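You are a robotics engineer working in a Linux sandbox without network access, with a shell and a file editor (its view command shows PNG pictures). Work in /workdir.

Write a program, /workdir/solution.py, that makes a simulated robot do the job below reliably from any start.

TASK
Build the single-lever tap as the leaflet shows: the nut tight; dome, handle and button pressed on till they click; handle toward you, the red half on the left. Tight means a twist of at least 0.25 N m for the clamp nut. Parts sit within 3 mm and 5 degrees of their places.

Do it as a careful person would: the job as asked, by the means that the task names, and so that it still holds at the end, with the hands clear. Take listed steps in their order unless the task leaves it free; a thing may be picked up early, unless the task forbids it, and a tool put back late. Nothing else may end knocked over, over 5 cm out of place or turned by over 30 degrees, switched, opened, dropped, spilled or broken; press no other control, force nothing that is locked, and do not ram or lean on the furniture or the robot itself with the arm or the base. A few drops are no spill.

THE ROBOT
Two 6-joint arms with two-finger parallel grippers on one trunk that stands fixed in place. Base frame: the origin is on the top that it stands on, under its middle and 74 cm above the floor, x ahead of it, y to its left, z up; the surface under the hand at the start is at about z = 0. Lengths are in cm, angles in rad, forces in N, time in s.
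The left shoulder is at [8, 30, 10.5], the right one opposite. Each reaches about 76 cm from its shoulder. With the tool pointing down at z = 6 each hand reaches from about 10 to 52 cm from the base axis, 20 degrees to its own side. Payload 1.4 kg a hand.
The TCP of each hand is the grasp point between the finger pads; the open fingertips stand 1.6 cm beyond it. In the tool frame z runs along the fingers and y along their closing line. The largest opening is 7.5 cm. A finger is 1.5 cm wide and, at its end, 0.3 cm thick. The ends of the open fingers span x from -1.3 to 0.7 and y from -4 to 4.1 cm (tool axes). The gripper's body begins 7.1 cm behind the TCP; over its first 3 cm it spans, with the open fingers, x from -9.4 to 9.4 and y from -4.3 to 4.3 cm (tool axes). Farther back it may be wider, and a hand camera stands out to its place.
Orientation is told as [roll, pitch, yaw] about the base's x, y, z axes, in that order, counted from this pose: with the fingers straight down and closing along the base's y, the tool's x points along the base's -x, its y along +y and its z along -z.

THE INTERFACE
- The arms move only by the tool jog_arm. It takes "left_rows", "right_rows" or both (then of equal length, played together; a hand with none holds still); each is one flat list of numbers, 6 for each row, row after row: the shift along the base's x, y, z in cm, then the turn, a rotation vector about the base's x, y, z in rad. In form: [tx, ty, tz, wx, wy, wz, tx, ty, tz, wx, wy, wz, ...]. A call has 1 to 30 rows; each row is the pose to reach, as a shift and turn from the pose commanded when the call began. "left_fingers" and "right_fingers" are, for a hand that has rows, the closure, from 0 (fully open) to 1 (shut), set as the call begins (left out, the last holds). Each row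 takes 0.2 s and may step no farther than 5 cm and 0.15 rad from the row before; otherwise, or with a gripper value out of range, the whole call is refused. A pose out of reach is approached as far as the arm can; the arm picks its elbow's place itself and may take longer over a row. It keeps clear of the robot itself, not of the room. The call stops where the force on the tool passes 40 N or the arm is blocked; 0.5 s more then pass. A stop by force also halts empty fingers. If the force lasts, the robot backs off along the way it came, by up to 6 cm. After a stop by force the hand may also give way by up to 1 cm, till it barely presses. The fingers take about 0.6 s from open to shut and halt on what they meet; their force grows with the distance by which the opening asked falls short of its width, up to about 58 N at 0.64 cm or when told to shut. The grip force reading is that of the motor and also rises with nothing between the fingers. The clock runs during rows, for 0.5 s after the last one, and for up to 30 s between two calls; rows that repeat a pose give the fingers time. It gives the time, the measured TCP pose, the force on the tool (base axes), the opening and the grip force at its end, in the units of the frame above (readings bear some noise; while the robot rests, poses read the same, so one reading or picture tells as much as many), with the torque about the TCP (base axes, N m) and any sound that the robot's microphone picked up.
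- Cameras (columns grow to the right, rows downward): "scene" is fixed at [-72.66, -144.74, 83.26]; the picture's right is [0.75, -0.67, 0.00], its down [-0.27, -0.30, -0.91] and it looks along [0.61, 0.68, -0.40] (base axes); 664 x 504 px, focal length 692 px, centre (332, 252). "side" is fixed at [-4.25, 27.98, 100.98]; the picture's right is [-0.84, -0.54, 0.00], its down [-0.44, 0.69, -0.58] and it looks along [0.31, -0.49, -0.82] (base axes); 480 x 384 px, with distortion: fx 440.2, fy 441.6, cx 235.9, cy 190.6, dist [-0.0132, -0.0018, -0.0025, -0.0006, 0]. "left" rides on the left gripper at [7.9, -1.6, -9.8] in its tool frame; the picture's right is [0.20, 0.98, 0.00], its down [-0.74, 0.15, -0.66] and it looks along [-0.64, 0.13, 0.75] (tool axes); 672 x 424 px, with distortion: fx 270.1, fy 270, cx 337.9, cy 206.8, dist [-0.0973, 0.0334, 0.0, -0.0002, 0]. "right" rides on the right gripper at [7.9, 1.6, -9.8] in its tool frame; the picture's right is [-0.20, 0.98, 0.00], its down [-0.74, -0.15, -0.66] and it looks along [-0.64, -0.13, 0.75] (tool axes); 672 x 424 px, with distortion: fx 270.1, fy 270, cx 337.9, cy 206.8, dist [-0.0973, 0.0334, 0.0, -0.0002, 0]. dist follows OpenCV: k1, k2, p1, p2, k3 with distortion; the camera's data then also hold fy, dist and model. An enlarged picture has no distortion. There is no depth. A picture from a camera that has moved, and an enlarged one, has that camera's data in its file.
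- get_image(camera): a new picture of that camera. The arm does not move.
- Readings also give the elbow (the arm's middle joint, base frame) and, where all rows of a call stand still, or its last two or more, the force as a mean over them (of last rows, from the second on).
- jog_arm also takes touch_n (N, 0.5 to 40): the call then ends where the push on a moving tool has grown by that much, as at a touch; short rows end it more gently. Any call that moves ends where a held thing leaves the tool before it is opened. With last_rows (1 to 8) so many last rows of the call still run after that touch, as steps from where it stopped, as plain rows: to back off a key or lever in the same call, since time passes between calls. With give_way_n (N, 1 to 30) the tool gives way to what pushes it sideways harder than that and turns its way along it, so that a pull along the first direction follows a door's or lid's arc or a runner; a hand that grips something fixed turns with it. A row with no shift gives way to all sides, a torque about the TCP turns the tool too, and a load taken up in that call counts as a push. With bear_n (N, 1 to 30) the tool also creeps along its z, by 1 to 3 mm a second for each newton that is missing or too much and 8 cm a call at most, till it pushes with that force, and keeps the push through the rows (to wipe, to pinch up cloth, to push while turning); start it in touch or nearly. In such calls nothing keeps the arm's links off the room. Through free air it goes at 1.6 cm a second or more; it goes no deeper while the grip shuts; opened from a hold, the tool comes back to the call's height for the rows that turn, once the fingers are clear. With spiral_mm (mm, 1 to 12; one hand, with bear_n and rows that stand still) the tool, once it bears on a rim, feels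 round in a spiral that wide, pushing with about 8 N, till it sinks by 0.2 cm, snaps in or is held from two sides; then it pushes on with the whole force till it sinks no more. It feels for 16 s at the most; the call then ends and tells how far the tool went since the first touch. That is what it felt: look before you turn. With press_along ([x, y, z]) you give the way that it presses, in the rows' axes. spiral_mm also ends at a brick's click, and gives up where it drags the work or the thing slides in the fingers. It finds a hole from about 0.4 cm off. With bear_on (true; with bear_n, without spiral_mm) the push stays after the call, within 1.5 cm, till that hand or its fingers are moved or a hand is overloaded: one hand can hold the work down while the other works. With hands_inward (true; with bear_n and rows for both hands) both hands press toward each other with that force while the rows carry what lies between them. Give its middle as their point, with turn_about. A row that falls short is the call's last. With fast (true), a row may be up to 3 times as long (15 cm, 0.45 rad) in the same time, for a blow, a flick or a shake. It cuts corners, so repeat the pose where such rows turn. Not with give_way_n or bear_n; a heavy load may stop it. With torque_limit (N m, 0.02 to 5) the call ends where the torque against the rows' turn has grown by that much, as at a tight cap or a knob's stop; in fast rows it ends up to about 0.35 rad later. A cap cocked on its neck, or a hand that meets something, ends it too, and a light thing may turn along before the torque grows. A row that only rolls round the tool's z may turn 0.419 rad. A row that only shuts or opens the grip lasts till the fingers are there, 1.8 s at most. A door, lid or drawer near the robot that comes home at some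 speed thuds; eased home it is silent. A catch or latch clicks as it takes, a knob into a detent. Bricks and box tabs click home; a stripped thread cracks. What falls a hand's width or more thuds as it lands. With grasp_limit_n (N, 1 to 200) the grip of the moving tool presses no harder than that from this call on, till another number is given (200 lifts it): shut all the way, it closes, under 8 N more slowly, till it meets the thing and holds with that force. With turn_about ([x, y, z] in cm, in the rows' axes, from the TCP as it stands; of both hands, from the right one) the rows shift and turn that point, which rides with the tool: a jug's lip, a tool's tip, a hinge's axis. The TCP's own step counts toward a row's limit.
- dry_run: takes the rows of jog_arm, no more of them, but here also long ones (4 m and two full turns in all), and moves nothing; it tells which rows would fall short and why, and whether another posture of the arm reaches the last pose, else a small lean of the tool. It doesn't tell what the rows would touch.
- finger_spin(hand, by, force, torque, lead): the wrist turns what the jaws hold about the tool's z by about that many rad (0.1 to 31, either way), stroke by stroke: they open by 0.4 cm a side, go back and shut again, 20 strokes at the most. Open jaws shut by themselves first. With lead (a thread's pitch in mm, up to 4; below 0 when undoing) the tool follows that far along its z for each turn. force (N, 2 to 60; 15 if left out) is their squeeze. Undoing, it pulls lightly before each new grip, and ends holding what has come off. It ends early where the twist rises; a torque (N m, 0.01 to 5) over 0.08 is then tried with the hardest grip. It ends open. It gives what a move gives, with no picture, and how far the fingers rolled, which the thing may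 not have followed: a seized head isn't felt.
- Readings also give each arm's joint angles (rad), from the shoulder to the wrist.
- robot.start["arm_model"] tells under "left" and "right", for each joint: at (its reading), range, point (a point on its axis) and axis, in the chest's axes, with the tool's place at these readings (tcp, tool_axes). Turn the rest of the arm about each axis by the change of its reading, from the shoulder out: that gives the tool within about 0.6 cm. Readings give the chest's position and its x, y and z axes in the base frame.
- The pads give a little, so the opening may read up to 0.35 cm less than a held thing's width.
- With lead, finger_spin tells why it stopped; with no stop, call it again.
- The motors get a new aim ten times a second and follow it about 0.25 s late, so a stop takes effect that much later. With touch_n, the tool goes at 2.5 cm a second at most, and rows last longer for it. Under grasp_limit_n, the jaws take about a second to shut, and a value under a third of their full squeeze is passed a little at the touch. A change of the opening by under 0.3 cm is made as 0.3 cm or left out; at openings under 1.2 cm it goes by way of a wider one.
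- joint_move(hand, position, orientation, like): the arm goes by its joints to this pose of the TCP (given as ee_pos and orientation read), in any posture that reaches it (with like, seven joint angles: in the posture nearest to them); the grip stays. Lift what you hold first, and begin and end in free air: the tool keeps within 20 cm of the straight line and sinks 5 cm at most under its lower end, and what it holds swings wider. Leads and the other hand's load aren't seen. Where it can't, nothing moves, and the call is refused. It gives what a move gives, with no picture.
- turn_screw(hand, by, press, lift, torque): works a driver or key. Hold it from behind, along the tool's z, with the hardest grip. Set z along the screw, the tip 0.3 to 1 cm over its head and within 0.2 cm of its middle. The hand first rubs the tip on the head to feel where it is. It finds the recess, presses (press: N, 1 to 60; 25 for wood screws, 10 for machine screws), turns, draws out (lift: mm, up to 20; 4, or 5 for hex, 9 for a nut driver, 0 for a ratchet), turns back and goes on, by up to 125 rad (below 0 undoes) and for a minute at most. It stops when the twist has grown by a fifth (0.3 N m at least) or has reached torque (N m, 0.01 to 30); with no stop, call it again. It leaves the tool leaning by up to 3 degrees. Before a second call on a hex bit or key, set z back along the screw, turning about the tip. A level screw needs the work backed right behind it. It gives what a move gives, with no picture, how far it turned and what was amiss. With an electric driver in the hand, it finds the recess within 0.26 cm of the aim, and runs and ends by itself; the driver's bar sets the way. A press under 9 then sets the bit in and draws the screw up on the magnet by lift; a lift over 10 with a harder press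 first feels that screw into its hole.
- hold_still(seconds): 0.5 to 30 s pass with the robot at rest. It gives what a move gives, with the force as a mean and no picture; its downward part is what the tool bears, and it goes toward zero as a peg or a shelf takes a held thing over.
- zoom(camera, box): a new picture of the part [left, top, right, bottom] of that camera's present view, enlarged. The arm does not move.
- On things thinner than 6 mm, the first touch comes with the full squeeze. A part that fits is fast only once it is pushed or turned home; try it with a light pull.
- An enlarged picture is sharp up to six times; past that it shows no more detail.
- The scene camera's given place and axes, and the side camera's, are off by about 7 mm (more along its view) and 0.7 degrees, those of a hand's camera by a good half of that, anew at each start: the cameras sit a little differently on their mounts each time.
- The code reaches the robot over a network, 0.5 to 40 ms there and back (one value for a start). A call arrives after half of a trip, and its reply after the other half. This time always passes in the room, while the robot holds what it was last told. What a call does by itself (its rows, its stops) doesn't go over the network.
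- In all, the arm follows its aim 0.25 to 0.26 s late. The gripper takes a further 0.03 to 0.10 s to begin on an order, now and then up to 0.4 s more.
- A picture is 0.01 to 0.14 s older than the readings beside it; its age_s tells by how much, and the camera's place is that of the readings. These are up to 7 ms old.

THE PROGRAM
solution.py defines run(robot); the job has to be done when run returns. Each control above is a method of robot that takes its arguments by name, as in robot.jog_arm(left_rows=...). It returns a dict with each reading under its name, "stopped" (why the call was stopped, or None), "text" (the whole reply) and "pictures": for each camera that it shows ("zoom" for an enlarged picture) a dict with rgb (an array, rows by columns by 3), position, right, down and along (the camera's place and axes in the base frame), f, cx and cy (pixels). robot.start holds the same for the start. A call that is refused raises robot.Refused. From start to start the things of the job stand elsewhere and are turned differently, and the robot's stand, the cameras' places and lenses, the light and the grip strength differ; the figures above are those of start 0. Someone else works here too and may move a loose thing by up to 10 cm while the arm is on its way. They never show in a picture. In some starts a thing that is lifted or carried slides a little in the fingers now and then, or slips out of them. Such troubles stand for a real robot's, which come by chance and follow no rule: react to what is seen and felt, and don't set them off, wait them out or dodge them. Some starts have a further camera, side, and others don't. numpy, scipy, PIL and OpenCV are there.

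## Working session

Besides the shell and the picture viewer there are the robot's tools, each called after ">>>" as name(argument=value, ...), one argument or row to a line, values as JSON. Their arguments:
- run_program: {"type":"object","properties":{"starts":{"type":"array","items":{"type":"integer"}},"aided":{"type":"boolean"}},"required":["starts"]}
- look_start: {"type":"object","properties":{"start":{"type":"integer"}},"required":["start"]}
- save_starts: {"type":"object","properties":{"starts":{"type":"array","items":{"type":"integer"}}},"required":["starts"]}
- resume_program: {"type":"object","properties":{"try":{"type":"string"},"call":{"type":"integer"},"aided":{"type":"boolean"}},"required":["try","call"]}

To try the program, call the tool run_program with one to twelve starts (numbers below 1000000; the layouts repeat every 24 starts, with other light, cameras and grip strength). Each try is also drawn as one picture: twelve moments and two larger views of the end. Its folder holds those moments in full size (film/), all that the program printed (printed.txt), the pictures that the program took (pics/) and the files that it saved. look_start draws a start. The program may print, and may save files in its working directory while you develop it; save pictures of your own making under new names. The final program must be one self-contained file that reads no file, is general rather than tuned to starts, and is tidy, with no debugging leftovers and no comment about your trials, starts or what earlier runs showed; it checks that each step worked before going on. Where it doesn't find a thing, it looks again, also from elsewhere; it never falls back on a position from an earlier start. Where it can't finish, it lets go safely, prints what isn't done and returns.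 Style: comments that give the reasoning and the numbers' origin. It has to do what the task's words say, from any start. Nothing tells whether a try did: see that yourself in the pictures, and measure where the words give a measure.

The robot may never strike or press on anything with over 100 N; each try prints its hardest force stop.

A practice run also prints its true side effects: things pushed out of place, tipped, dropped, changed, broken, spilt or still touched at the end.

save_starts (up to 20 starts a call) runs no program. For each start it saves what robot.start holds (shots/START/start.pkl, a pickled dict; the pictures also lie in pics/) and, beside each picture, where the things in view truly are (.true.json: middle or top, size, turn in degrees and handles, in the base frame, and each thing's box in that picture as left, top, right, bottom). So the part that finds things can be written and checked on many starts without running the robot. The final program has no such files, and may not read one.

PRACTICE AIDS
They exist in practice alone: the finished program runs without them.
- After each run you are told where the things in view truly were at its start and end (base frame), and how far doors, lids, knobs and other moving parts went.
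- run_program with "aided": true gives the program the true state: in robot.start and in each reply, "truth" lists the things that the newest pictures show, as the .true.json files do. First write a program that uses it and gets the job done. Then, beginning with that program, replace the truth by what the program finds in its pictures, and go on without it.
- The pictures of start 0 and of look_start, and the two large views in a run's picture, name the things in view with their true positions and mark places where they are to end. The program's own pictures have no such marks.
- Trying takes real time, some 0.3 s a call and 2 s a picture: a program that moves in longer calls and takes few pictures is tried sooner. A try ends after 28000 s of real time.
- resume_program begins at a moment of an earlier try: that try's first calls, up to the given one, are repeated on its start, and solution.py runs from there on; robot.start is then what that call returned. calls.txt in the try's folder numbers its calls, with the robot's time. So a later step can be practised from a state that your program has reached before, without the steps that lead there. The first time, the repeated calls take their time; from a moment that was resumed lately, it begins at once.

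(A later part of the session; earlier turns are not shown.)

```bash
cd /workdir; cat src/d_vision.py; sed -n 1,105p src/c_parts.py
```

```text
# --------------------------------------------------------------------- vision
class View:
    """A picture without distortion, and the pose of its camera."""

    def __init__(self, picture, T=None):
        rgb, self.f = picture["rgb"], float(picture["f"])
        self.centre = np.array([picture["cx"], picture["cy"]], float) - 0.5
        if picture.get("dist") is not None:
            K = np.array([[self.f, 0, self.centre[0]], [0, picture.get("fy", self.f), self.centre[1]], [0, 0, 1]])
            square = K.copy()
            square[1, 1] = self.f
            rgb = cv2.undistort(rgb, K, np.array(picture["dist"], float), None, square)
        self.rgb = rgb
        self.size = np.array(rgb.shape[1::-1])
        self.smooth = cv2.GaussianBlur(rgb.astype(np.float32), (0, 0), 0.7)
        axes = np.array([picture["right"], picture["down"], picture["along"]], float).T
        self.T = pose(Rotation.from_matrix(axes).as_matrix(), picture["position"]) if T is None else T
        # An edge within this many pixels counts as found: 1.3, or 0.25 mm at the hand's distance.
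        self.tolerance = max(1.3, self.f * 0.025 / 13)
        self.blockers = []  # (shape, pose in the camera's axes) of what stands in the way
        self._responses = None

    @property
    def eye(self):
        return self.T[:3, 3]

    def pixels(self, C):
        return self.centre + self.f * C[..., :2] / np.maximum(C[..., 2:], 0.3)

    def project(self, P):
        return self.pixels(apply(inv(self.T), P))

    def rays(self, uv):
        x = (np.asarray(uv, float) - self.centre) / self.f
        return unit(np.concatenate([x, np.ones_like(x[..., :1])], -1)) @ self.T[:3, :3].T

    def on_level(self, uv, z):
        d = self.rays(uv)
        return self.eye + d * ((z - self.eye[2]) / np.minimum(d[..., 2:], -1e-3))

    def inside(self, uv, margin=2):
        return ((uv >= margin) & (uv <= self.size - 1 - margin)).all(-1)

    def sample(self, uv):
        uv = np.asarray(uv, np.float32)
        flat = cv2.remap(self.smooth, uv.reshape(len(uv), -1, 2), None, cv2.INTER_LINEAR,
                         borderMode=cv2.BORDER_REPLICATE)
        return flat.reshape(uv.shape[:-1] + (3,))

    def hidden(self, C, bodies):
        """Which points lie behind a face of one of the (shape, pose) bodies, all in the camera's axes."""
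        out = np.zeros(len(C), bool)
        if not len(C):
            return out
        x = (C[:, :2] / C[:, 2:]).astype(np.float32)
        for shape, A in bodies:
            front = shape.facing(inv(A)[:3, 3])
            corners = apply(A, shape.vertices)[shape.quads[front]]
            normals = shape.normals[front] @ A[:3, :3].T
            q = (corners[..., :2] / np.maximum(corners[..., 2:], 0.05)).astype(np.float32)
            lo, hi = q.min(1), q.max(1)
            near = (lo < x.max(0)).all(1) & (hi > x.min(0)).all(1) & (corners[..., 2].min(1) > 0.05)
            q, lo, hi, corners, normals = q[near], lo[near], hi[near], corners[near], normals[near]
            i, f = np.nonzero((x[:, None, 0] >= lo[:, 0]) & (x[:, None, 0] <= hi[:, 0])
                              & (x[:, None, 1] >= lo[:, 1]) & (x[:, None, 1] <= hi[:, 1]))
            side, to = (np.roll(q, -1, 1) - q)[f], x[i, None] - q[f]
            within = (side[..., 0] * to[..., 1] - side[..., 1] * to[..., 0] <= 1e-9).all(1)
            i, f = i[within], f[within]
            share = (normals[f] * corners[f].mean(1)).sum(1) / np.minimum((normals[f] * C[i]).sum(1), -1e-9)
            out[i[(1 - share) * C[i, 2] > 0.08]] = True
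        return out

    def edge_points(self, shape, T, spacing, others=(), clip=True):
        """Points on the shape's edges that should show, about `spacing` pixels apart."""
        A = inv(self.T) @ T
        front = shape.facing(inv(A)[:3, 3])[shape.edge_faces]
        contour = front[:, 0] != front[:, 1]
        edge = np.nonzero(contour | (front[:, 0] & (shape.creased | shape.painted)))[0]
        ends = apply(A, shape.vertices[shape.edges[edge]])
        ahead = ends[..., 2].min(1) > 1.0
        edge, ends = edge[ahead], ends[ahead]
        uv = self.pixels(ends)
        length = np.minimum(np.linalg.norm(uv[:, 1] - uv[:, 0], axis=1), 3000)
        total = np.concatenate([[0], np.cumsum(length)])
        at = np.arange(spacing / 2, total[-1], spacing)
        k = np.searchsorted(total, at) - 1
        t = ((at - total[k]) / length[k])[:, None]
        C = ends[k, 0] * (1 - t) + ends[k, 1] * t
        keep = ~self.hidden(C, [(shape, A)] + [(other, inv(self.T) @ B) for other, B in others])
        whole = max(keep.sum(), 1)
        if clip:
            keep &= self.inside(self.pixels(C), 3)
            keep[keep] = ~self.hidden(C[keep], self.blockers)
        k, C = k[keep], C[keep]
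        e = edge[k]
        d = unit(uv[k, 1] - uv[k, 0])
        # Normals point away from the face that shows, which is outward at an outline.
        normal = np.stack([-d[:, 1], d[:, 0]], 1) * np.where(front[e, 0], 1, -1)[:, None]
        return dict(P=apply(inv(A), C), uv=self.pixels(C), normal=normal,
                    strong=contour[e] | shape.painted[e], share=len(C) / whole)

    def edge_strength(self, uv, normal, reach):
        """Colour step across each edge point, at offsets of -reach to reach pixels."""
        offsets = np.arange(-2 * reach - 2, 2 * reach + 3) / 2
        along = np.stack([-normal[:, 1], normal[:, 0]], 1)
        line = uv[:, None] + offsets[None, :, None] * normal[:, None]
        colour = sum(self.sample(line + k * along[:, None]) for k in (-1.5, 0, 1.5)) / 3
        step = np.linalg.norm(colour[:, 3:] - colour[:, :-3], axis=2) / 1.5
        return (offsets[3:] + offsets[:-3]) / 2, step


def nearest_edges(view, uv, normal, reach):
    """For each point the offset of the likeliest edge within reach, and how clear it is (0..1)."""
    offsets, step = view.edge_strength(uv, normal, reach)
    peak = (step[:, 1:-1] >= step[:, :-2]) & (step[:, 1:-1] > step[:, 2:])
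    # Steps under about 2 grey levels a pixel are grain; over about 12 they are all alike.
    clear = np.clip((step[:, 1:-1] - 1.5) / (step[:, 1:-1] + 6.0), 0, 1) * peak
    k = (clear * np.exp(-0.5 * (offsets[1:-1] / (0.7 * reach)) ** 2)).argmax(1)
    i = np.arange(len(uv))
    a, b, c = step[i, k], step[i, k + 1], step[i, k + 2]
    return offsets[k + 1] + 0.25 * (a - c) / np.minimum(a - 2 * b + c, -1e-6) * peak[i, k], clear[i, k]


def pixel_jacobian(view, W, normal, pivot):
    """How far world points move along their normals in the picture, for a shift and a turn."""
    C = apply(inv(view.T), W)
    g = np.c_[normal, -(normal * C[:, :2]).sum(1) / C[:, 2]] * (view.f / C[:, 2:]) @ view.T[:3, :3].T
    return np.c_[g, np.cross(W - pivot, g)]


class Fit:
    """A fitted pose, the share of its edges that the picture bears out, and its covariance.

    The surprise is the squared distance from the prior pose, in standard deviations; the share
    tells how much of the shape is in the picture and not hidden.
    """

    def __init__(self, T, score=0.0, count=0, covariance=None):
        self.T, self.score, self.count, self.covariance = T, score, count, covariance
        self.prior, self.surprise, self.share = T, 0.0, 0.0


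def spread(shift, tilt, turn=None, axis=UP):
    """Covariance of a pose: shift in cm, tilt of `axis` and turn about it in rad."""
    C, along = np.zeros((6, 6)), np.outer(axis, axis)
    C[:3, :3] = np.diag(np.broadcast_to(shift, 3) ** 2.0)
    C[3:, 3:] = (np.eye(3) - along) * tilt ** 2 + along * (turn or tilt) ** 2
    return C


def refine(views, shape, T, covariance, reaches=(8, 5, 3, 2), others=(), prior=None):
    """Pulls a shape's edges onto those of the pictures, as far as `covariance` about `prior` allows."""
    prior = T if prior is None else prior
    stiffness = np.linalg.inv(covariance)
    fit = Fit(T)
    for reach in reaches:
        matches = []
        for view in views:
            size = view.f * shape.radius / max(norm(apply(T, shape.middle) - view.eye), shape.radius)
            e = view.edge_points(shape, T, float(np.clip(size / 30, 2, 5)), others)
            if len(e["P"]) >= 8:
                offset, clear = nearest_edges(view, e["uv"], e["normal"], reach)
                matches.append((view, e, e["uv"] + offset[:, None] * e["normal"], clear))
        if not matches:
            return Fit(T)
        for _ in range(4):
            H, g = stiffness.copy(), -stiffness @ gap(T, prior)
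            good = total = 0
            for view, e, found, clear in matches:
                W = apply(T, e["P"])
                miss = ((found - view.project(W)) * e["normal"]).sum(1)
                weight = np.where(e["strong"], 1.0, 0.4)
                good += (weight * np.minimum(clear / 0.4, 1) * (np.abs(miss) < view.tolerance)).sum()
                total += weight.sum()
                # Neighbouring points err together, so each counts as good to 2 pixels only.
                w = weight * clear / (1 + (miss / (0.3 * reach)) ** 2) / 2.0 ** 2
                J = pixel_jacobian(view, W, e["normal"], T[:3, 3])
                H += J.T @ (J * w[:, None])
                g += J.T @ (w * miss)
            T = nudged(T, np.linalg.solve(H, g))
        fit = Fit(T, good / total, sum(len(m[3]) for m in matches), np.linalg.inv(H))
    fit.prior, fit.surprise = prior, float(gap(T, prior) @ stiffness @ gap(T, prior))
    fit.share = matches[0][1]["share"]
    return fit


def edge_responses(view):
    """For 8 directions, how clearly an edge runs across that direction near each pixel."""
    if view._responses is None:
        gx, gy = (cv2.Sobel(view.smooth, cv2.CV_32F, *d, scale=1 / 8) for d in ((1, 0), (0, 1)))
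        xx, xy, yy = (cv2.GaussianBlur((a * b).sum(2), (0, 0), 0.8) for a, b in ((gx, gx), (gx, gy), (gy, gy)))
        size = np.sqrt(xx + yy)
        ridge = size / (cv2.dilate(size, np.ones((3, 3))) + 1e-3)
        clear = np.clip((size - 1.5) / (size + 6.0), 0, 1) * ridge ** 2
        view._responses = []
        for a in np.arange(8) * math.pi / 8:
            agree = ((xx - yy) * math.cos(2 * a) + 2 * xy * math.sin(2 * a)) / (xx + yy + 1e-3)
            response = cv2.dilate(clear * np.maximum(agree, 0) ** 2, np.ones((3, 3)))
            view._responses.append(cv2.GaussianBlur(response, (0, 0), 0.8))
    return view._responses


def slide(view, shape, T, reach, others=(), points=120):
    """Slides the shape's outline over the picture, `reach` pixels each way; gives the score map."""
    size = view.f * shape.radius / max(norm(apply(T, shape.middle) - view.eye), shape.radius)
    e = view.edge_points(shape, T, max(size * 14 / points, 1.5), others, clip=False)
    responses, n = edge_responses(view), 2 * reach + 1
    score = np.zeros((n, n), np.float32)
    bins = np.round(np.arctan2(e["normal"][:, 1], e["normal"][:, 0]) / (math.pi / 8)).astype(int) % 8
    weights = np.where(e["strong"], 1.0, 0.4)
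    for (u, v), k, w in zip((np.round(e["uv"]).astype(int) - reach).tolist(), bins.tolist(), weights.tolist()):
        patch = responses[k][max(v, 0):max(v + n, 0), max(u, 0):max(u + n, 0)]
        top, left = max(-v, 0), max(-u, 0)
        score[top:top + patch.shape[0], left:left + patch.shape[1]] += w * patch
    return score / max(weights.sum(), 1)


def best_slide(view, shape, T, reach, others=(), level=False):
    """The pose, slid across the line of sight (or over its level), that matches best."""
    score = slide(view, shape, T, reach, others)
    v, u = np.unravel_index(score.argmax(), score.shape)
    middle = apply(T, shape.middle)
    uv = view.project(middle) + (u - reach, v - reach)
    to = view.on_level(uv, middle[2]) if level else view.eye + view.rays(uv) * norm(middle - view.eye)
    return Fit(shifted(T, to - middle), float(score[v, u]))


def search(view, shape, poses, covariance, others=(), keep=2):
    """The best fit near any of the guessed poses; each is tried as it is and slid to its best match."""
    distance = norm(apply(poses[0], shape.middle) - view.eye)
    doubt = math.sqrt(covariance[:3, :3].diagonal().max()) * view.f / distance
    slid = [(best_slide(view, shape, T, int(np.clip(2.5 * doubt, 6, 110)), others), T) for T in poses]
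    slid.sort(key=lambda pair: -pair[0].score)
    starts = [(fit.T, prior) for fit, prior in slid[:keep]] + [(slid[0][1],) * 2] * (doubt < 40)
    fits = [refine([view], shape, T, covariance, (10, 7, 5, 3, 2), others, prior) for T, prior in starts]
    # Of two fits that are nearly as good, the one nearer to the guess wins.
    return max(fits, key=lambda fit: fit.score - 0.003 * fit.surprise)
# ---------------------------------------------------------------- the things
# All sizes are measured from enlarged pictures of the parts. Each part has its origin in the
# middle of its underside, z up, and x toward the front of the finished tap.
BOARD_TOP, BODY_TOP, BODY_FLOOR = 1.8, 10.3, 8.0
SPOUT_PATH = [(2.3, 2.35), (3.0, 2.35), (4.0, 2.36), (15.05, 7.85), (15.46, 7.96), (15.89, 7.94),
              (16.28, 7.77), (16.59, 7.47), (16.78, 7.1), (17.18, 5.71)]
LEVER = pose(rot([0, -0.222, 0]), (0, 0, 1.14))
# The leaflet is an A3 sheet that leans back on a stand.
SHEET = pose(rot([0, -0.47, 0]), (0, 0, 0.1))


def shoulder(r, z, width, height, n):
    return [(r - width + width * math.cos(a), z - height + height * math.sin(a))
            for a in np.linspace(0, math.pi / 2, n)]


def pieces_of(kind, n):
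    """The pieces of one thing, with n sides to a circle."""
    if kind == "base ring":
        return [washer(2.15, 2.9, 1.1, 0.085, 0.055, CHROME, n)]
    if kind == "glide ring":
        return [washer(2.15, 2.765, 0.41, 0.08, 0.05, WHITE, n)]
    if kind == "spout":
        return [washer(2.17, 2.75, 4.76, 0.1, 0.05, CHROME, n), pipe(SPOUT_PATH, 1.05, CHROME, n // 2)]
    if kind == "cartridge":
        return [lathe([(0, 0), (1.74, 0), (1.74, 3.4), (1.2, 3.4), (1.2, 4.6), (0, 4.6)],
                      [BLUE, BLUE, BLUE, WHITE, WHITE], n),
                block((-0.45, -0.45, 4.4), (0.45, 0.45, 6.0), WHITE, 0.05),
                block((1.6, -0.25, 0.2), (2.01, 0.25, 3.27), YELLOW)]
    if kind == "nut":
        return [lathe([(2.1, 0), (2.4, 0), (2.4, 2.545), (2.345, 2.6), (1.295, 2.6), (1.295, 2.2),
                       (2.1, 2.2), (2.1, 0)], BRASS, n)]
    if kind == "dome":
        return [lathe([(2.45, 0), (2.75, 0)] + shoulder(2.75, 3.63, 0.78, 0.78, 5)
                      + [(1.35, 3.63), (1.35, 3.2), (2.45, 2.9), (2.45, 0)], CHROME, n)]
    if kind == "handle":
        return [lathe([(0, 0.1), (2.25, 0.1)] + shoulder(2.25, 1.98, 0.29, 0.29, 4)
                      + [(0.4, 1.98), (0.4, 2.45), (0.29, 2.56), (0, 2.56)], CHROME, n),
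                moved(rounded_bar(1.5, 8.62, 0.8, 0.3, CHROME), LEVER)]
    if kind == "button":
        # Seen from the front (+x), the left is -y.
        halves = np.where(np.arange(n) < n // 2, BLUE, RED)
        return [lathe([(0, 0), (1, 0), (1, 0.9), (0.9, 1), (0, 1)], np.tile(halves, (4, 1)), n)]
    if kind == "tap":
        profile = [(0, 1.3), (2.1, 1.3), (2.1, BOARD_TOP), (2.1, 3.9), (2.1, 4.1), (2.1, 7.31), (2.1, 7.51),
                   (2.1, BODY_TOP - 0.075), (2.025, BODY_TOP), (1.88, BODY_TOP), (1.79, BODY_TOP - 0.09),
                   (1.79, BODY_FLOOR), (0, BODY_FLOOR)]
        return [lathe(profile, [HIDDEN, WOOD, BRASS, BLACK, BRASS, BLACK] + [BRASS] * 5 + [HIDDEN], n),
                block((-5.5, -7, 0), (5.5, 7, BOARD_TOP), WOOD, 0.1)]
    if kind == "peg board":
        return [block((-4, -4.5, 0), (18, 4.5, 1.2), WOOD), lathe([(0, 1), (1.9, 1), (1.9, 5.8), (0, 5.8)], WOOD, n)]
    if kind == "ribbed board":
        return [block((-8.5, -3.5, 0), (8.5, 3.5, 0.8), WOOD)] + [
            block((x - 0.4, -3.3, 0.5), (x + 0.4, 3.3, 1.6), WOOD) for x in (-5.7, -3.3, 3.3, 5.7)]
    if kind == "leaflet":
        frames = [((-0.1, y - 0.03, 1), (0.01, y + 0.03, 27)) for y in range(-20, 21, 10)]
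        frames += [((-0.1, -20, z - 0.03), (0.01, 20, z + 0.03)) for z in np.linspace(1, 27, 4)]
        return [moved(block(lo, hi, PAPER), SHEET) for lo, hi in [((-0.3, -21, 0), (0, 21, 29.7)), *frames]]
    raise KeyError(kind)


_shapes = {}


def shape_of(kind, n=48):
    if (kind, n) not in _shapes:
        _shapes[kind, n] = Shape(*pieces_of(kind, n))
    return _shapes[kind, n]


# ------------------------------------------------------------ the robot's bulk
# A finger's sections from the tip back, in tool axes: z, x from and to, inner and outer face.
# They are fitted to the fingers' outlines in the hand cameras.
FINGER = [(1.6, -0.36, 0.58, 0.02, 0.27), (1.35, -0.62, 0.65, 0.0, 0.3), (0.0, -1.82, 0.65, 0.01, 0.54),
          (-1.2, -2.89, 0.67, 0.08, 0.75), (-2.6, -4.16, 0.7, 0.17, 1.31), (-4.0, -5.42, 0.71, 0.25, 1.89),
          (-5.4, -7.8, 0.6, 0.32, 2.56), (-6.5, -9.4, 0.6, 0.32, 2.6)]
TIP = FINGER[0][0]


def finger(opening, side, grow=0.0, count=len(FINGER)):
    rings = []
    for k, (z, x0, x1, inner, outer) in enumerate(FINGER[:count]):
        y0, y1 = sorted((side * (opening / 2 + inner - grow), side * (opening / 2 + outer + grow)))
        z += grow * (k == 0)
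        rings.insert(0, np.array([(x0 - grow, y0, z), (x1 + grow, y0, z), (x1 + grow, y1, z), (x0 - grow, y1, z)]))
    ends = [r.mean(0) + 1e-3 * (r - r.mean(0)) for r in (rings[0], rings[-1])]
    return loft([ends[0]] + rings + [ends[1]], [HIDDEN] + [BLACK] * count)


def rod(a, b, radius, n=8):
    z = unit(np.subtract(b, a))
    x = unit(np.cross(z, [0.3, 0.5, 0.8]))
    length = norm(np.subtract(b, a))
    return moved(lathe([(0, 0), (radius, 0), (radius, length), (0, length)], BLACK, n),
                 pose(np.stack([x, np.cross(z, x), z], 1), a))


def hand_pieces(opening, grow=0.0):
    return [finger(opening, 1, grow), finger(opening, -1, grow),
            block((-9.4 - grow, -6.2 - grow, -8.0), (1.6 + grow, 6.2 + grow, -6.5), BLACK),
            rod((-4.4, 0, -9), (-4.4, 0, -20), 3.0 + grow)]


# The camera mast between the arms: foot, then the pole that leans back.
MAST = [((0, 0, 0), (0, 0, 9), 4.8), ((0, 0, 9), (-16, 0, 55), 2.2), ((-16, 0, 55), (-14, 0, 80), 2.2)]
```

```bash
cd /workdir; for s in 10 4 11 12; do echo "## $s"; sed -n '/TIGHTEN/,/done tighten\|SETBACK/p' runs/023_start$s/out.txt | grep "play to" | tail -22 | cut -c1-150 | awk '{print $1,$2,$6,$8,$9,$10,$11,$12,$13,$14,$15,$16,$17,$18,$19,$20,$21,$22,$23,$24,$25,$26,$27,$28}' | cut -c1-140; done
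```

```text
## 10
[316 532s] F turn 0.20: z 9.77 [-0.14 0. 0.74 -0.25 11.52] F [1.7, 0.8, 6.2] M [-0.1, 0.14, 0.1] op 4.67  
[317 534s] F turn -0.04: z 9.75 [-0.13 -0.04 0.56 -0.16 -1.87] F [-0.4, 0.1, 5.1] M [-0.17, -0.18, 0.02] op 4.67  
[318 535s] F turn -0.28: z 9.74 [ -0.12 -0.02 0.48 -0.19 -15.4 ] F [0.0, 0.0, 3.6] M [-0.14, -0.08, 0.03] op 4.67
[319 536s] F turn -0.52: z 9.74 [ -0.1 -0. 0.56 -0.57 -29.27] F [-0.3, -1.8, 3.6] M [0.01, 0.02, 0.06] op 4.67 
[320 538s] F turn -0.76: z 9.73 [ -0.09 0.02 0.49 -0.57 -42.67] F [-0.6, -0.4, 4.4] M [-0.24, 0.07, 0.07] op 4.67 
[321 539s] F turn -1.00: z 9.70 [ -0.1 0.05 0.27 -0.43 -56.27] F [-1.2, -0.9, 3.7] M [0.04, -0.02, 0.14] op 4.67 
[322 540s] F turn -1.24: z 9.65 [ 0.01 0.02 -0.56 -0.79 -68.61] F [0.0, 0.0, 3.6] M [-0.26, 0.17, 0.23] op 4.67 
[323 542s] F turn -1.31: z 9.64 [ -0.04 0.03 -0.85 -0.41 -72.39] F [-0.3, -0.5, 3.3] M [-0.29, 0.19, 0.34] op 4.67 
[324 543s] F turn -1.38: z 9.62 [ 0.03 -0.01 -0.84 -0.73 -75.97] F [0.4, -0.6, 3.0] M [-0.27, 0.19, 0.44] op 4.67 
[325 544s] F turn -1.45: z 9.57 [ 0.08 -0.04 -0.98 -1.06 -80.64] F [0.8, -0.2, 3.1] M [-0.18, 0.18, 0.38] op 4.67 
[326 546s] F turn -1.52: z 9.58 [ 0.16 -0.12 -0.74 -1.24 -85.19] F [0.7, -0.5, 2.9] M [-0.24, 0.24, 0.21] op 4.64 
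[327 547s] F turn -1.60: z 9.55 [ 0.27 -0.23 -1.06 -1.63 -89.48] F [1.3, -0.3, 3.5] M [-0.27, 0.3, 0.26] op 4.64 
[328 548s] F turn -1.60: z 9.62 [ 0.33 -0.26 -0.96 -1.85 -89.82] F [0.7, -0.2, 0.5] M [-0.34, 0.26, 0.15] op 4.64 
[330 556s] F turn 1.40: z 9.77 [ 0.1 0.07 0.82 -0.33 79.68] F [0.3, -0.5, -0.1] M [-0.03, -0.02, 0.02] op 6.23 
[332 559s] F turn 1.16: z 9.69 [ 0.01 0.27 1.15 -0.74 67.69] F [1.3, 1.3, 5.5] M [-0.07, 0.01, 0.11] op 4.60 
[333 560s] F turn 0.92: z 9.67 [ 0.04 0.31 1.01 -1.48 56.41] F [1.6, 1.0, 4.5] M [-0.07, 0.03, 0.59] op 4.60 
[334 562s] F turn 0.85: z 9.66 [ 0.06 0.41 1.11 -1.63 52.9 ] F [-1.5, -0.3, 1.9] M [-0.01, -0.38, 0.45] op 4.64
[335 563s] F turn 0.78: z 9.69 [ 0.09 0.54 1.23 -1.44 48.66] F [1.6, 0.9, 3.3] M [-0.03, -0.38, 0.39] op 4.64 
[336 564s] F turn 0.71: z 9.69 [ 0.15 0.8 2.04 -1.37 42.94] F [2.5, 2.5, 3.3] M [-0.09, 0.21, 0.25] op 4.60 
[337 566s] F turn 0.64: z 9.73 [ 0.23 0.93 2.18 -1.69 39.53] F [2.9, 1.5, 4.2] M [-0.06, 0.28, 0.41] op 4.56 
[338 567s] F turn 0.57: z 9.72 [ 0.31 1.09 2.43 -1.6 35.2 ] F [2.5, 2.6, 3.0] M [-0.02, 0.26, 0.31] op 4.48
[339 568s] F turn 0.50: z 9.75 [ 0.39 1.17 2.6 -2.16 32.2 ] F [1.9, 2.4, 3.8] M [-0.04, 0.01, 0.39] op 4.48
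## 4
[590 1140s] F turn -1.80: z 9.59 [ 0.04 0.13 -0.1 0.42 -103.17] F [-3.9, 0.3, 1.0] M [-0.2, -0.53, -0.02] op 4.64 
[593 1149s] F turn 1.80: z 9.69 [ 0.19 -0.08 0.03 -0.73 102.9 ] F [-2.2, 0.7, -0.4] M [0.0, 0.0, -0.03] op 6.15
[595 1152s] F turn 1.56: z 9.63 [ 0. -0.06 0.56 0.03 90.13] F [-0.6, 0.1, 3.9] M [-0.08, -0.41, 0.06] op 4.67 
[596 1154s] F turn 1.32: z 9.63 [-0.03 -0.08 0.46 -0.09 75.98] F [1.4, -0.7, 4.4] M [-0.1, 0.01, 0.0] op 4.67  
[597 1155s] F turn 1.08: z 9.62 [-0.06 -0.02 0.34 -0.15 62.2 ] F [0.2, -0.9, 5.1] M [0.04, 0.1, 0.03] op 4.67 
[598 1156s] F turn 0.84: z 9.61 [-0.08 0. 0.41 0.12 48.82] F [-0.7, 0.4, 4.0] M [-0.46, -0.37, 0.02] op 4.67  
[599 1158s] F turn 0.60: z 9.59 [-0.1 0.03 0.22 0.2 34.71] F [-0.2, 0.3, 4.9] M [-0.15, -0.07, 0.02] op 4.67  
[600 1159s] F turn 0.36: z 9.60 [-0.1 0.09 0.24 0.02 21.38] F [0.9, -1.1, 4.6] M [-0.11, 0.04, 0.06] op 4.67  
[601 1160s] F turn 0.12: z 9.60 [-0.12 0.03 0.18 0.03 8.03] F [1.1, 0.9, 3.3] M [-0.42, 0.05, 0.06] op 4.67  
[602 1162s] F turn -0.12: z 9.56 [-0.08 0.07 0.04 0.02 -6.3 ] F [0.4, -0.6, 3.3] M [0.0, 0.09, 0.04] op 4.67 
[603 1163s] F turn -0.36: z 9.56 [ -0.1 0.04 0.05 0.04 -19.91] F [-2.2, 0.3, -0.2] M [0.08, -0.39, 0.06] op 4.67 
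[604 1164s] F turn -0.60: z 9.55 [ -0.06 0.12 -0.11 0.03 -33.62] F [-0.5, -0.3, 4.1] M [-0.03, 0.32, 0.04] op 4.67 
[605 1166s] F turn -0.84: z 9.55 [ -0.03 0.09 -0.28 -0.22 -47.12] F [-0.2, 0.2, 3.1] M [-0.02, 0.15, 0.07] op 4.67 
[606 1167s] F turn -1.08: z 9.54 [ 0. 0.09 -0.14 0.1 -60.41] F [-3.8, -0.8, 2.1] M [0.0, -0.44, 0.21] op 4.67 
[607 1168s] F turn -1.32: z 9.55 [ -0. -0.02 -0.72 0.55 -71.41] F [-4.4, 1.1, 2.1] M [-0.15, -0.09, 0.48] op 4.67 
[608 1169s] F turn -1.39: z 9.55 [ -0.03 0.07 -0.9 0.63 -74.5 ] F [0.8, -1.4, 3.5] M [0.06, 0.41, 0.72] op 4.67
[609 1171s] F turn -1.46: z 9.53 [ -0.03 0.01 -0.89 0.32 -79.26] F [0.2, -0.8, 3.5] M [0.03, 0.39, 0.53] op 4.64 
[610 1172s] F turn -1.46: z 9.55 [ -0. -0.01 -0.86 0.27 -80.04] F [-1.4, -1.0, 1.1] M [0.03, 0.15, 0.55] op 4.64 
[612 1179s] F turn 0.40: z 9.71 [ 0.07 0.1 -0.16 -0.64 22.83] F [-0.8, 0.1, 1.1] M [0.0, 0.03, 0.0] op 6.26 
[614 1182s] F turn 0.16: z 9.66 [ 0.12 -0.09 -0.96 -0.43 14.68] F [1.1, -1.1, 4.5] M [-0.21, 0.09, 0.77] op 4.67 
[615 1183s] F turn 0.09: z 9.65 [ 0.25 -0.1 -1.02 -0.55 10.12] F [0.0, -2.4, 2.6] M [0.1, 0.0, 0.71] op 4.64 
[616 1184s] F turn 0.09: z 9.69 [ 0.27 -0.13 -1.06 -0.65 9.49] F [0.3, -2.5, 0.4] M [0.04, 0.05, 0.62] op 4.64 
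## 11
[424 800s] F turn 1.56: z 9.62 [-0.05 -0.01 0.5 0.48 90.69] F [-1.0, 0.8, 2.5] M [0.18, -0.28, 0.01] op 4.66  
[425 802s] F turn 1.32: z 9.61 [-0.04 -0.03 0.29 0.31 76.59] F [-0.3, -0.1, 5.1] M [0.09, -0.28, 0.02] op 4.66  
[426 803s] F turn 1.08: z 9.62 [-0.09 -0.06 0.41 0.29 62.29] F [1.9, 0.7, 6.7] M [-0.14, 0.4, 0.05] op 4.66  
[427 804s] F turn 0.84: z 9.64 [-0.16 -0. 0.45 0.31 48.61] F [-1.5, -1.0, 0.8] M [0.05, -0.13, 0.04] op 4.66  
[428 806s] F turn 0.60: z 9.62 [-0.16 -0.03 0.56 0.22 35.13] F [-1.3, 0.9, 4.2] M [-0.02, -0.03, -0.02] op 4.66  
[429 807s] F turn 0.36: z 9.63 [-0.2 -0.03 0.31 0.34 21.19] F [0.3, -1.1, 6.1] M [0.03, 0.13, -0.01] op 4.66  
[430 808s] F turn 0.12: z 9.62 [-0.23 0.02 0.17 0.4 7.74] F [1.3, -0.7, 7.4] M [-0.08, -0.1, 0.08] op 4.66  
[431 810s] F turn -0.12: z 9.62 [-0.28 0.01 0.22 0.46 -5.96] F [-1.4, 0.4, 4.1] M [-0.18, 0.01, 0.02] op 4.66  
[432 811s] F turn -0.36: z 9.60 [ -0.28 0.04 0.2 0.19 -20.08] F [-0.3, -0.5, 4.0] M [0.11, 0.01, -0.01] op 4.65 
[433 812s] F turn -0.60: z 9.59 [ -0.26 0.04 0.22 0.09 -33.62] F [-0.7, 0.1, 4.2] M [-0.11, 0.04, 0.08] op 4.65 
[434 814s] F turn -0.84: z 9.56 [ -0.23 0.07 0.17 0.09 -47.38] F [-1.1, -0.9, 2.6] M [-0.02, 0.0, -0.04] op 4.65 
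[435 815s] F turn -1.08: z 9.57 [ -0.26 0.13 0.08 0.39 -60.23] F [-0.7, -0.2, 3.3] M [-0.19, 0.11, 0.05] op 4.65 
[436 816s] F turn -1.32: z 9.55 [ -0.16 0.06 -0.55 0.21 -73.44] F [-0.6, -2.4, 2.2] M [0.23, -0.12, 0.29] op 4.61 
[437 818s] F turn -1.39: z 9.56 [ -0.18 0.05 -0.93 0.4 -76.27] F [-0.4, -0.8, 1.7] M [0.09, 0.1, 0.45] op 4.60 
[438 819s] F turn -1.46: z 9.54 [ -0.22 0.03 -1.29 0.12 -79.36] F [0.1, -1.3, 2.4] M [-0.02, 0.23, 0.57] op 4.60 
[439 820s] F turn -1.53: z 9.54 [ -0.19 -0.02 -1.69 -0.03 -82.15] F [2.4, -1.1, 2.6] M [-0.25, 0.5, 0.67] op 4.60 
[440 821s] F turn -1.53: z 9.62 [ -0.09 -0.02 -1.5 -0.25 -82.63] F [2.2, -0.9, 0.8] M [-0.19, 0.43, 0.69] op 4.60 
[442 828s] F turn 0.40: z 9.60 [-0.01 0.17 0.1 -0.54 22.72] F [-0.9, -0.1, -0.3] M [0.04, -0.03, -0.01] op 6.20  
[444 831s] F turn 0.16: z 9.50 [-0.16 0. -0.18 -0.2 12.47] F [1.2, -2.3, 3.7] M [0.09, 0.15, 0.47] op 4.64  
[445 832s] F turn 0.09: z 9.51 [-0.07 0.03 -0.06 -0.36 9.16] F [3.0, -0.5, 5.4] M [0.25, 0.43, 0.61] op 4.61  
[446 834s] F turn 0.02: z 9.45 [ 0.02 0. -0.25 -0.6 6.74] F [0.3, -1.5, 0.8] M [0.09, 0.12, 0.76] op 4.59 
[447 835s] F turn 0.02: z 9.56 [ 0.09 0.01 -0.38 -0.82 6.54] F [0.0, -0.8, 0.0] M [-0.11, -0.04, 0.7] op 4.59 
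## 12
[376 680s] F turn 0.64: z 9.51 [-0.18 -0.08 0.26 0.07 37.88] F [-0.7, -0.6, 5.7] M [-0.28, -0.18, 0.03] op 4.66  
[377 681s] F turn 0.40: z 9.50 [-0.23 -0.05 0.19 0.44 23.98] F [-0.1, 0.1, 4.4] M [-0.24, -0.09, 0.03] op 4.66  
[378 682s] F turn 0.16: z 9.48 [-0.25 -0.04 0.24 0.35 9.96] F [-1.3, -0.4, 5.3] M [-0.19, -0.02, 0.02] op 4.66  
[379 684s] F turn -0.08: z 9.48 [-0.25 -0.01 0.31 0.52 -3.69] F [-0.6, 0.8, 4.2] M [-0.21, 0.04, 0.0] op 4.66  
[380 685s] F turn -0.32: z 9.46 [ -0.19 0.09 0.22 0.26 -17.85] F [-1.5, 0.4, 4.5] M [-0.02, -0.07, -0.02] op 4.66 
[381 686s] F turn -0.56: z 9.45 [ -0.17 0.14 0.21 0.22 -31.48] F [-2.4, 0.3, 3.3] M [0.04, -0.16, 0.01] op 4.66 
[382 688s] F turn -0.80: z 9.43 [ -0.14 0.2 0.51 0.6 -45.56] F [-1.5, 0.2, 3.2] M [0.12, -0.28, 0.02] op 4.66 
[383 689s] F turn -1.04: z 9.42 [ -0.11 0.18 0.37 0.26 -59.31] F [-2.1, -0.2, 3.2] M [0.15, -0.28, 0.0] op 4.66 
[384 690s] F turn -1.28: z 9.42 [ -0.05 0.2 0.62 0.4 -72.93] F [-2.4, -0.6, 2.5] M [-0.01, -0.22, 0.05] op 4.66 
[385 692s] F turn -1.52: z 9.41 [ -0.05 0.22 0.61 0.48 -87.33] F [-3.3, 0.9, 1.9] M [-0.03, -0.52, 0.02] op 4.66 
[386 693s] F turn -1.76: z 9.40 [ -0.09 0.11 0.06 0.52 -101.11] F [-3.8, 1.7, 1.9] M [-0.17, -0.58, -0.05] op 4.66 
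[387 694s] F turn -1.80: z 9.43 [ -0.1 0.06 -0.09 0.54 -102.93] F [-1.4, 0.9, 2.4] M [-0.03, -0.1, -0.01] op 4.66 
[388 696s] F turn -1.80: z 9.48 [ -0.12 0.07 -0.16 0.51 -102.93] F [-3.6, 0.5, -0.3] M [-0.09, -0.09, -0.05] op 4.66 
[391 705s] F turn 1.60: z 9.51 [ 0.16 -0.16 0.21 -1.04 91.42] F [0.3, 0.4, -0.6] M [0.02, -0.03, -0.01] op 6.17 
[393 708s] F turn 1.36: z 9.46 [-0.08 -0.18 0.34 -0.25 79.16] F [0.5, -1.7, 4.9] M [0.16, 0.18, 0.17] op 4.63  
[394 709s] F turn 1.12: z 9.43 [-0.09 -0.13 -0.29 -0.48 67.19] F [0.3, -2.9, 4.0] M [0.16, 0.06, 0.55] op 4.63  
[395 711s] F turn 1.05: z 9.42 [-0.1 -0.11 -0.28 -0.33 64.66] F [-1.5, -1.3, 4.4] M [-0.2, -0.48, 0.69] op 4.63  
[396 712s] F turn 1.05: z 9.48 [-0.05 -0.07 -0.46 -0.63 64.34] F [-0.7, -2.3, 1.4] M [0.21, 0.01, 0.86] op 4.63  
[398 716s] F turn 0.40: z 9.49 [ 0.25 -0.22 0.08 -0.58 23.18] F [1.1, -0.5, 1.6] M [0.03, -0.02, 0.02] op 6.23 
[400 719s] F turn 0.16: z 9.32 [ 0.29 -0.01 -0.52 0.03 13.22] F [-0.2, -1.6, 4.6] M [-0.05, 0.04, 0.62] op 4.64 
[401 720s] F turn 0.09: z 9.31 [ 0.27 -0.05 -0.65 -0.18 9.49] F [2.0, -1.6, 3.2] M [0.03, 0.04, 0.61] op 4.64 
[402 721s] F turn 0.09: z 9.38 [ 0.32 -0.11 -0.64 -0.29 9. ] F [1.4, -0.6, -0.4] M [-0.08, 0.03, 0.54] op 4.64
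```

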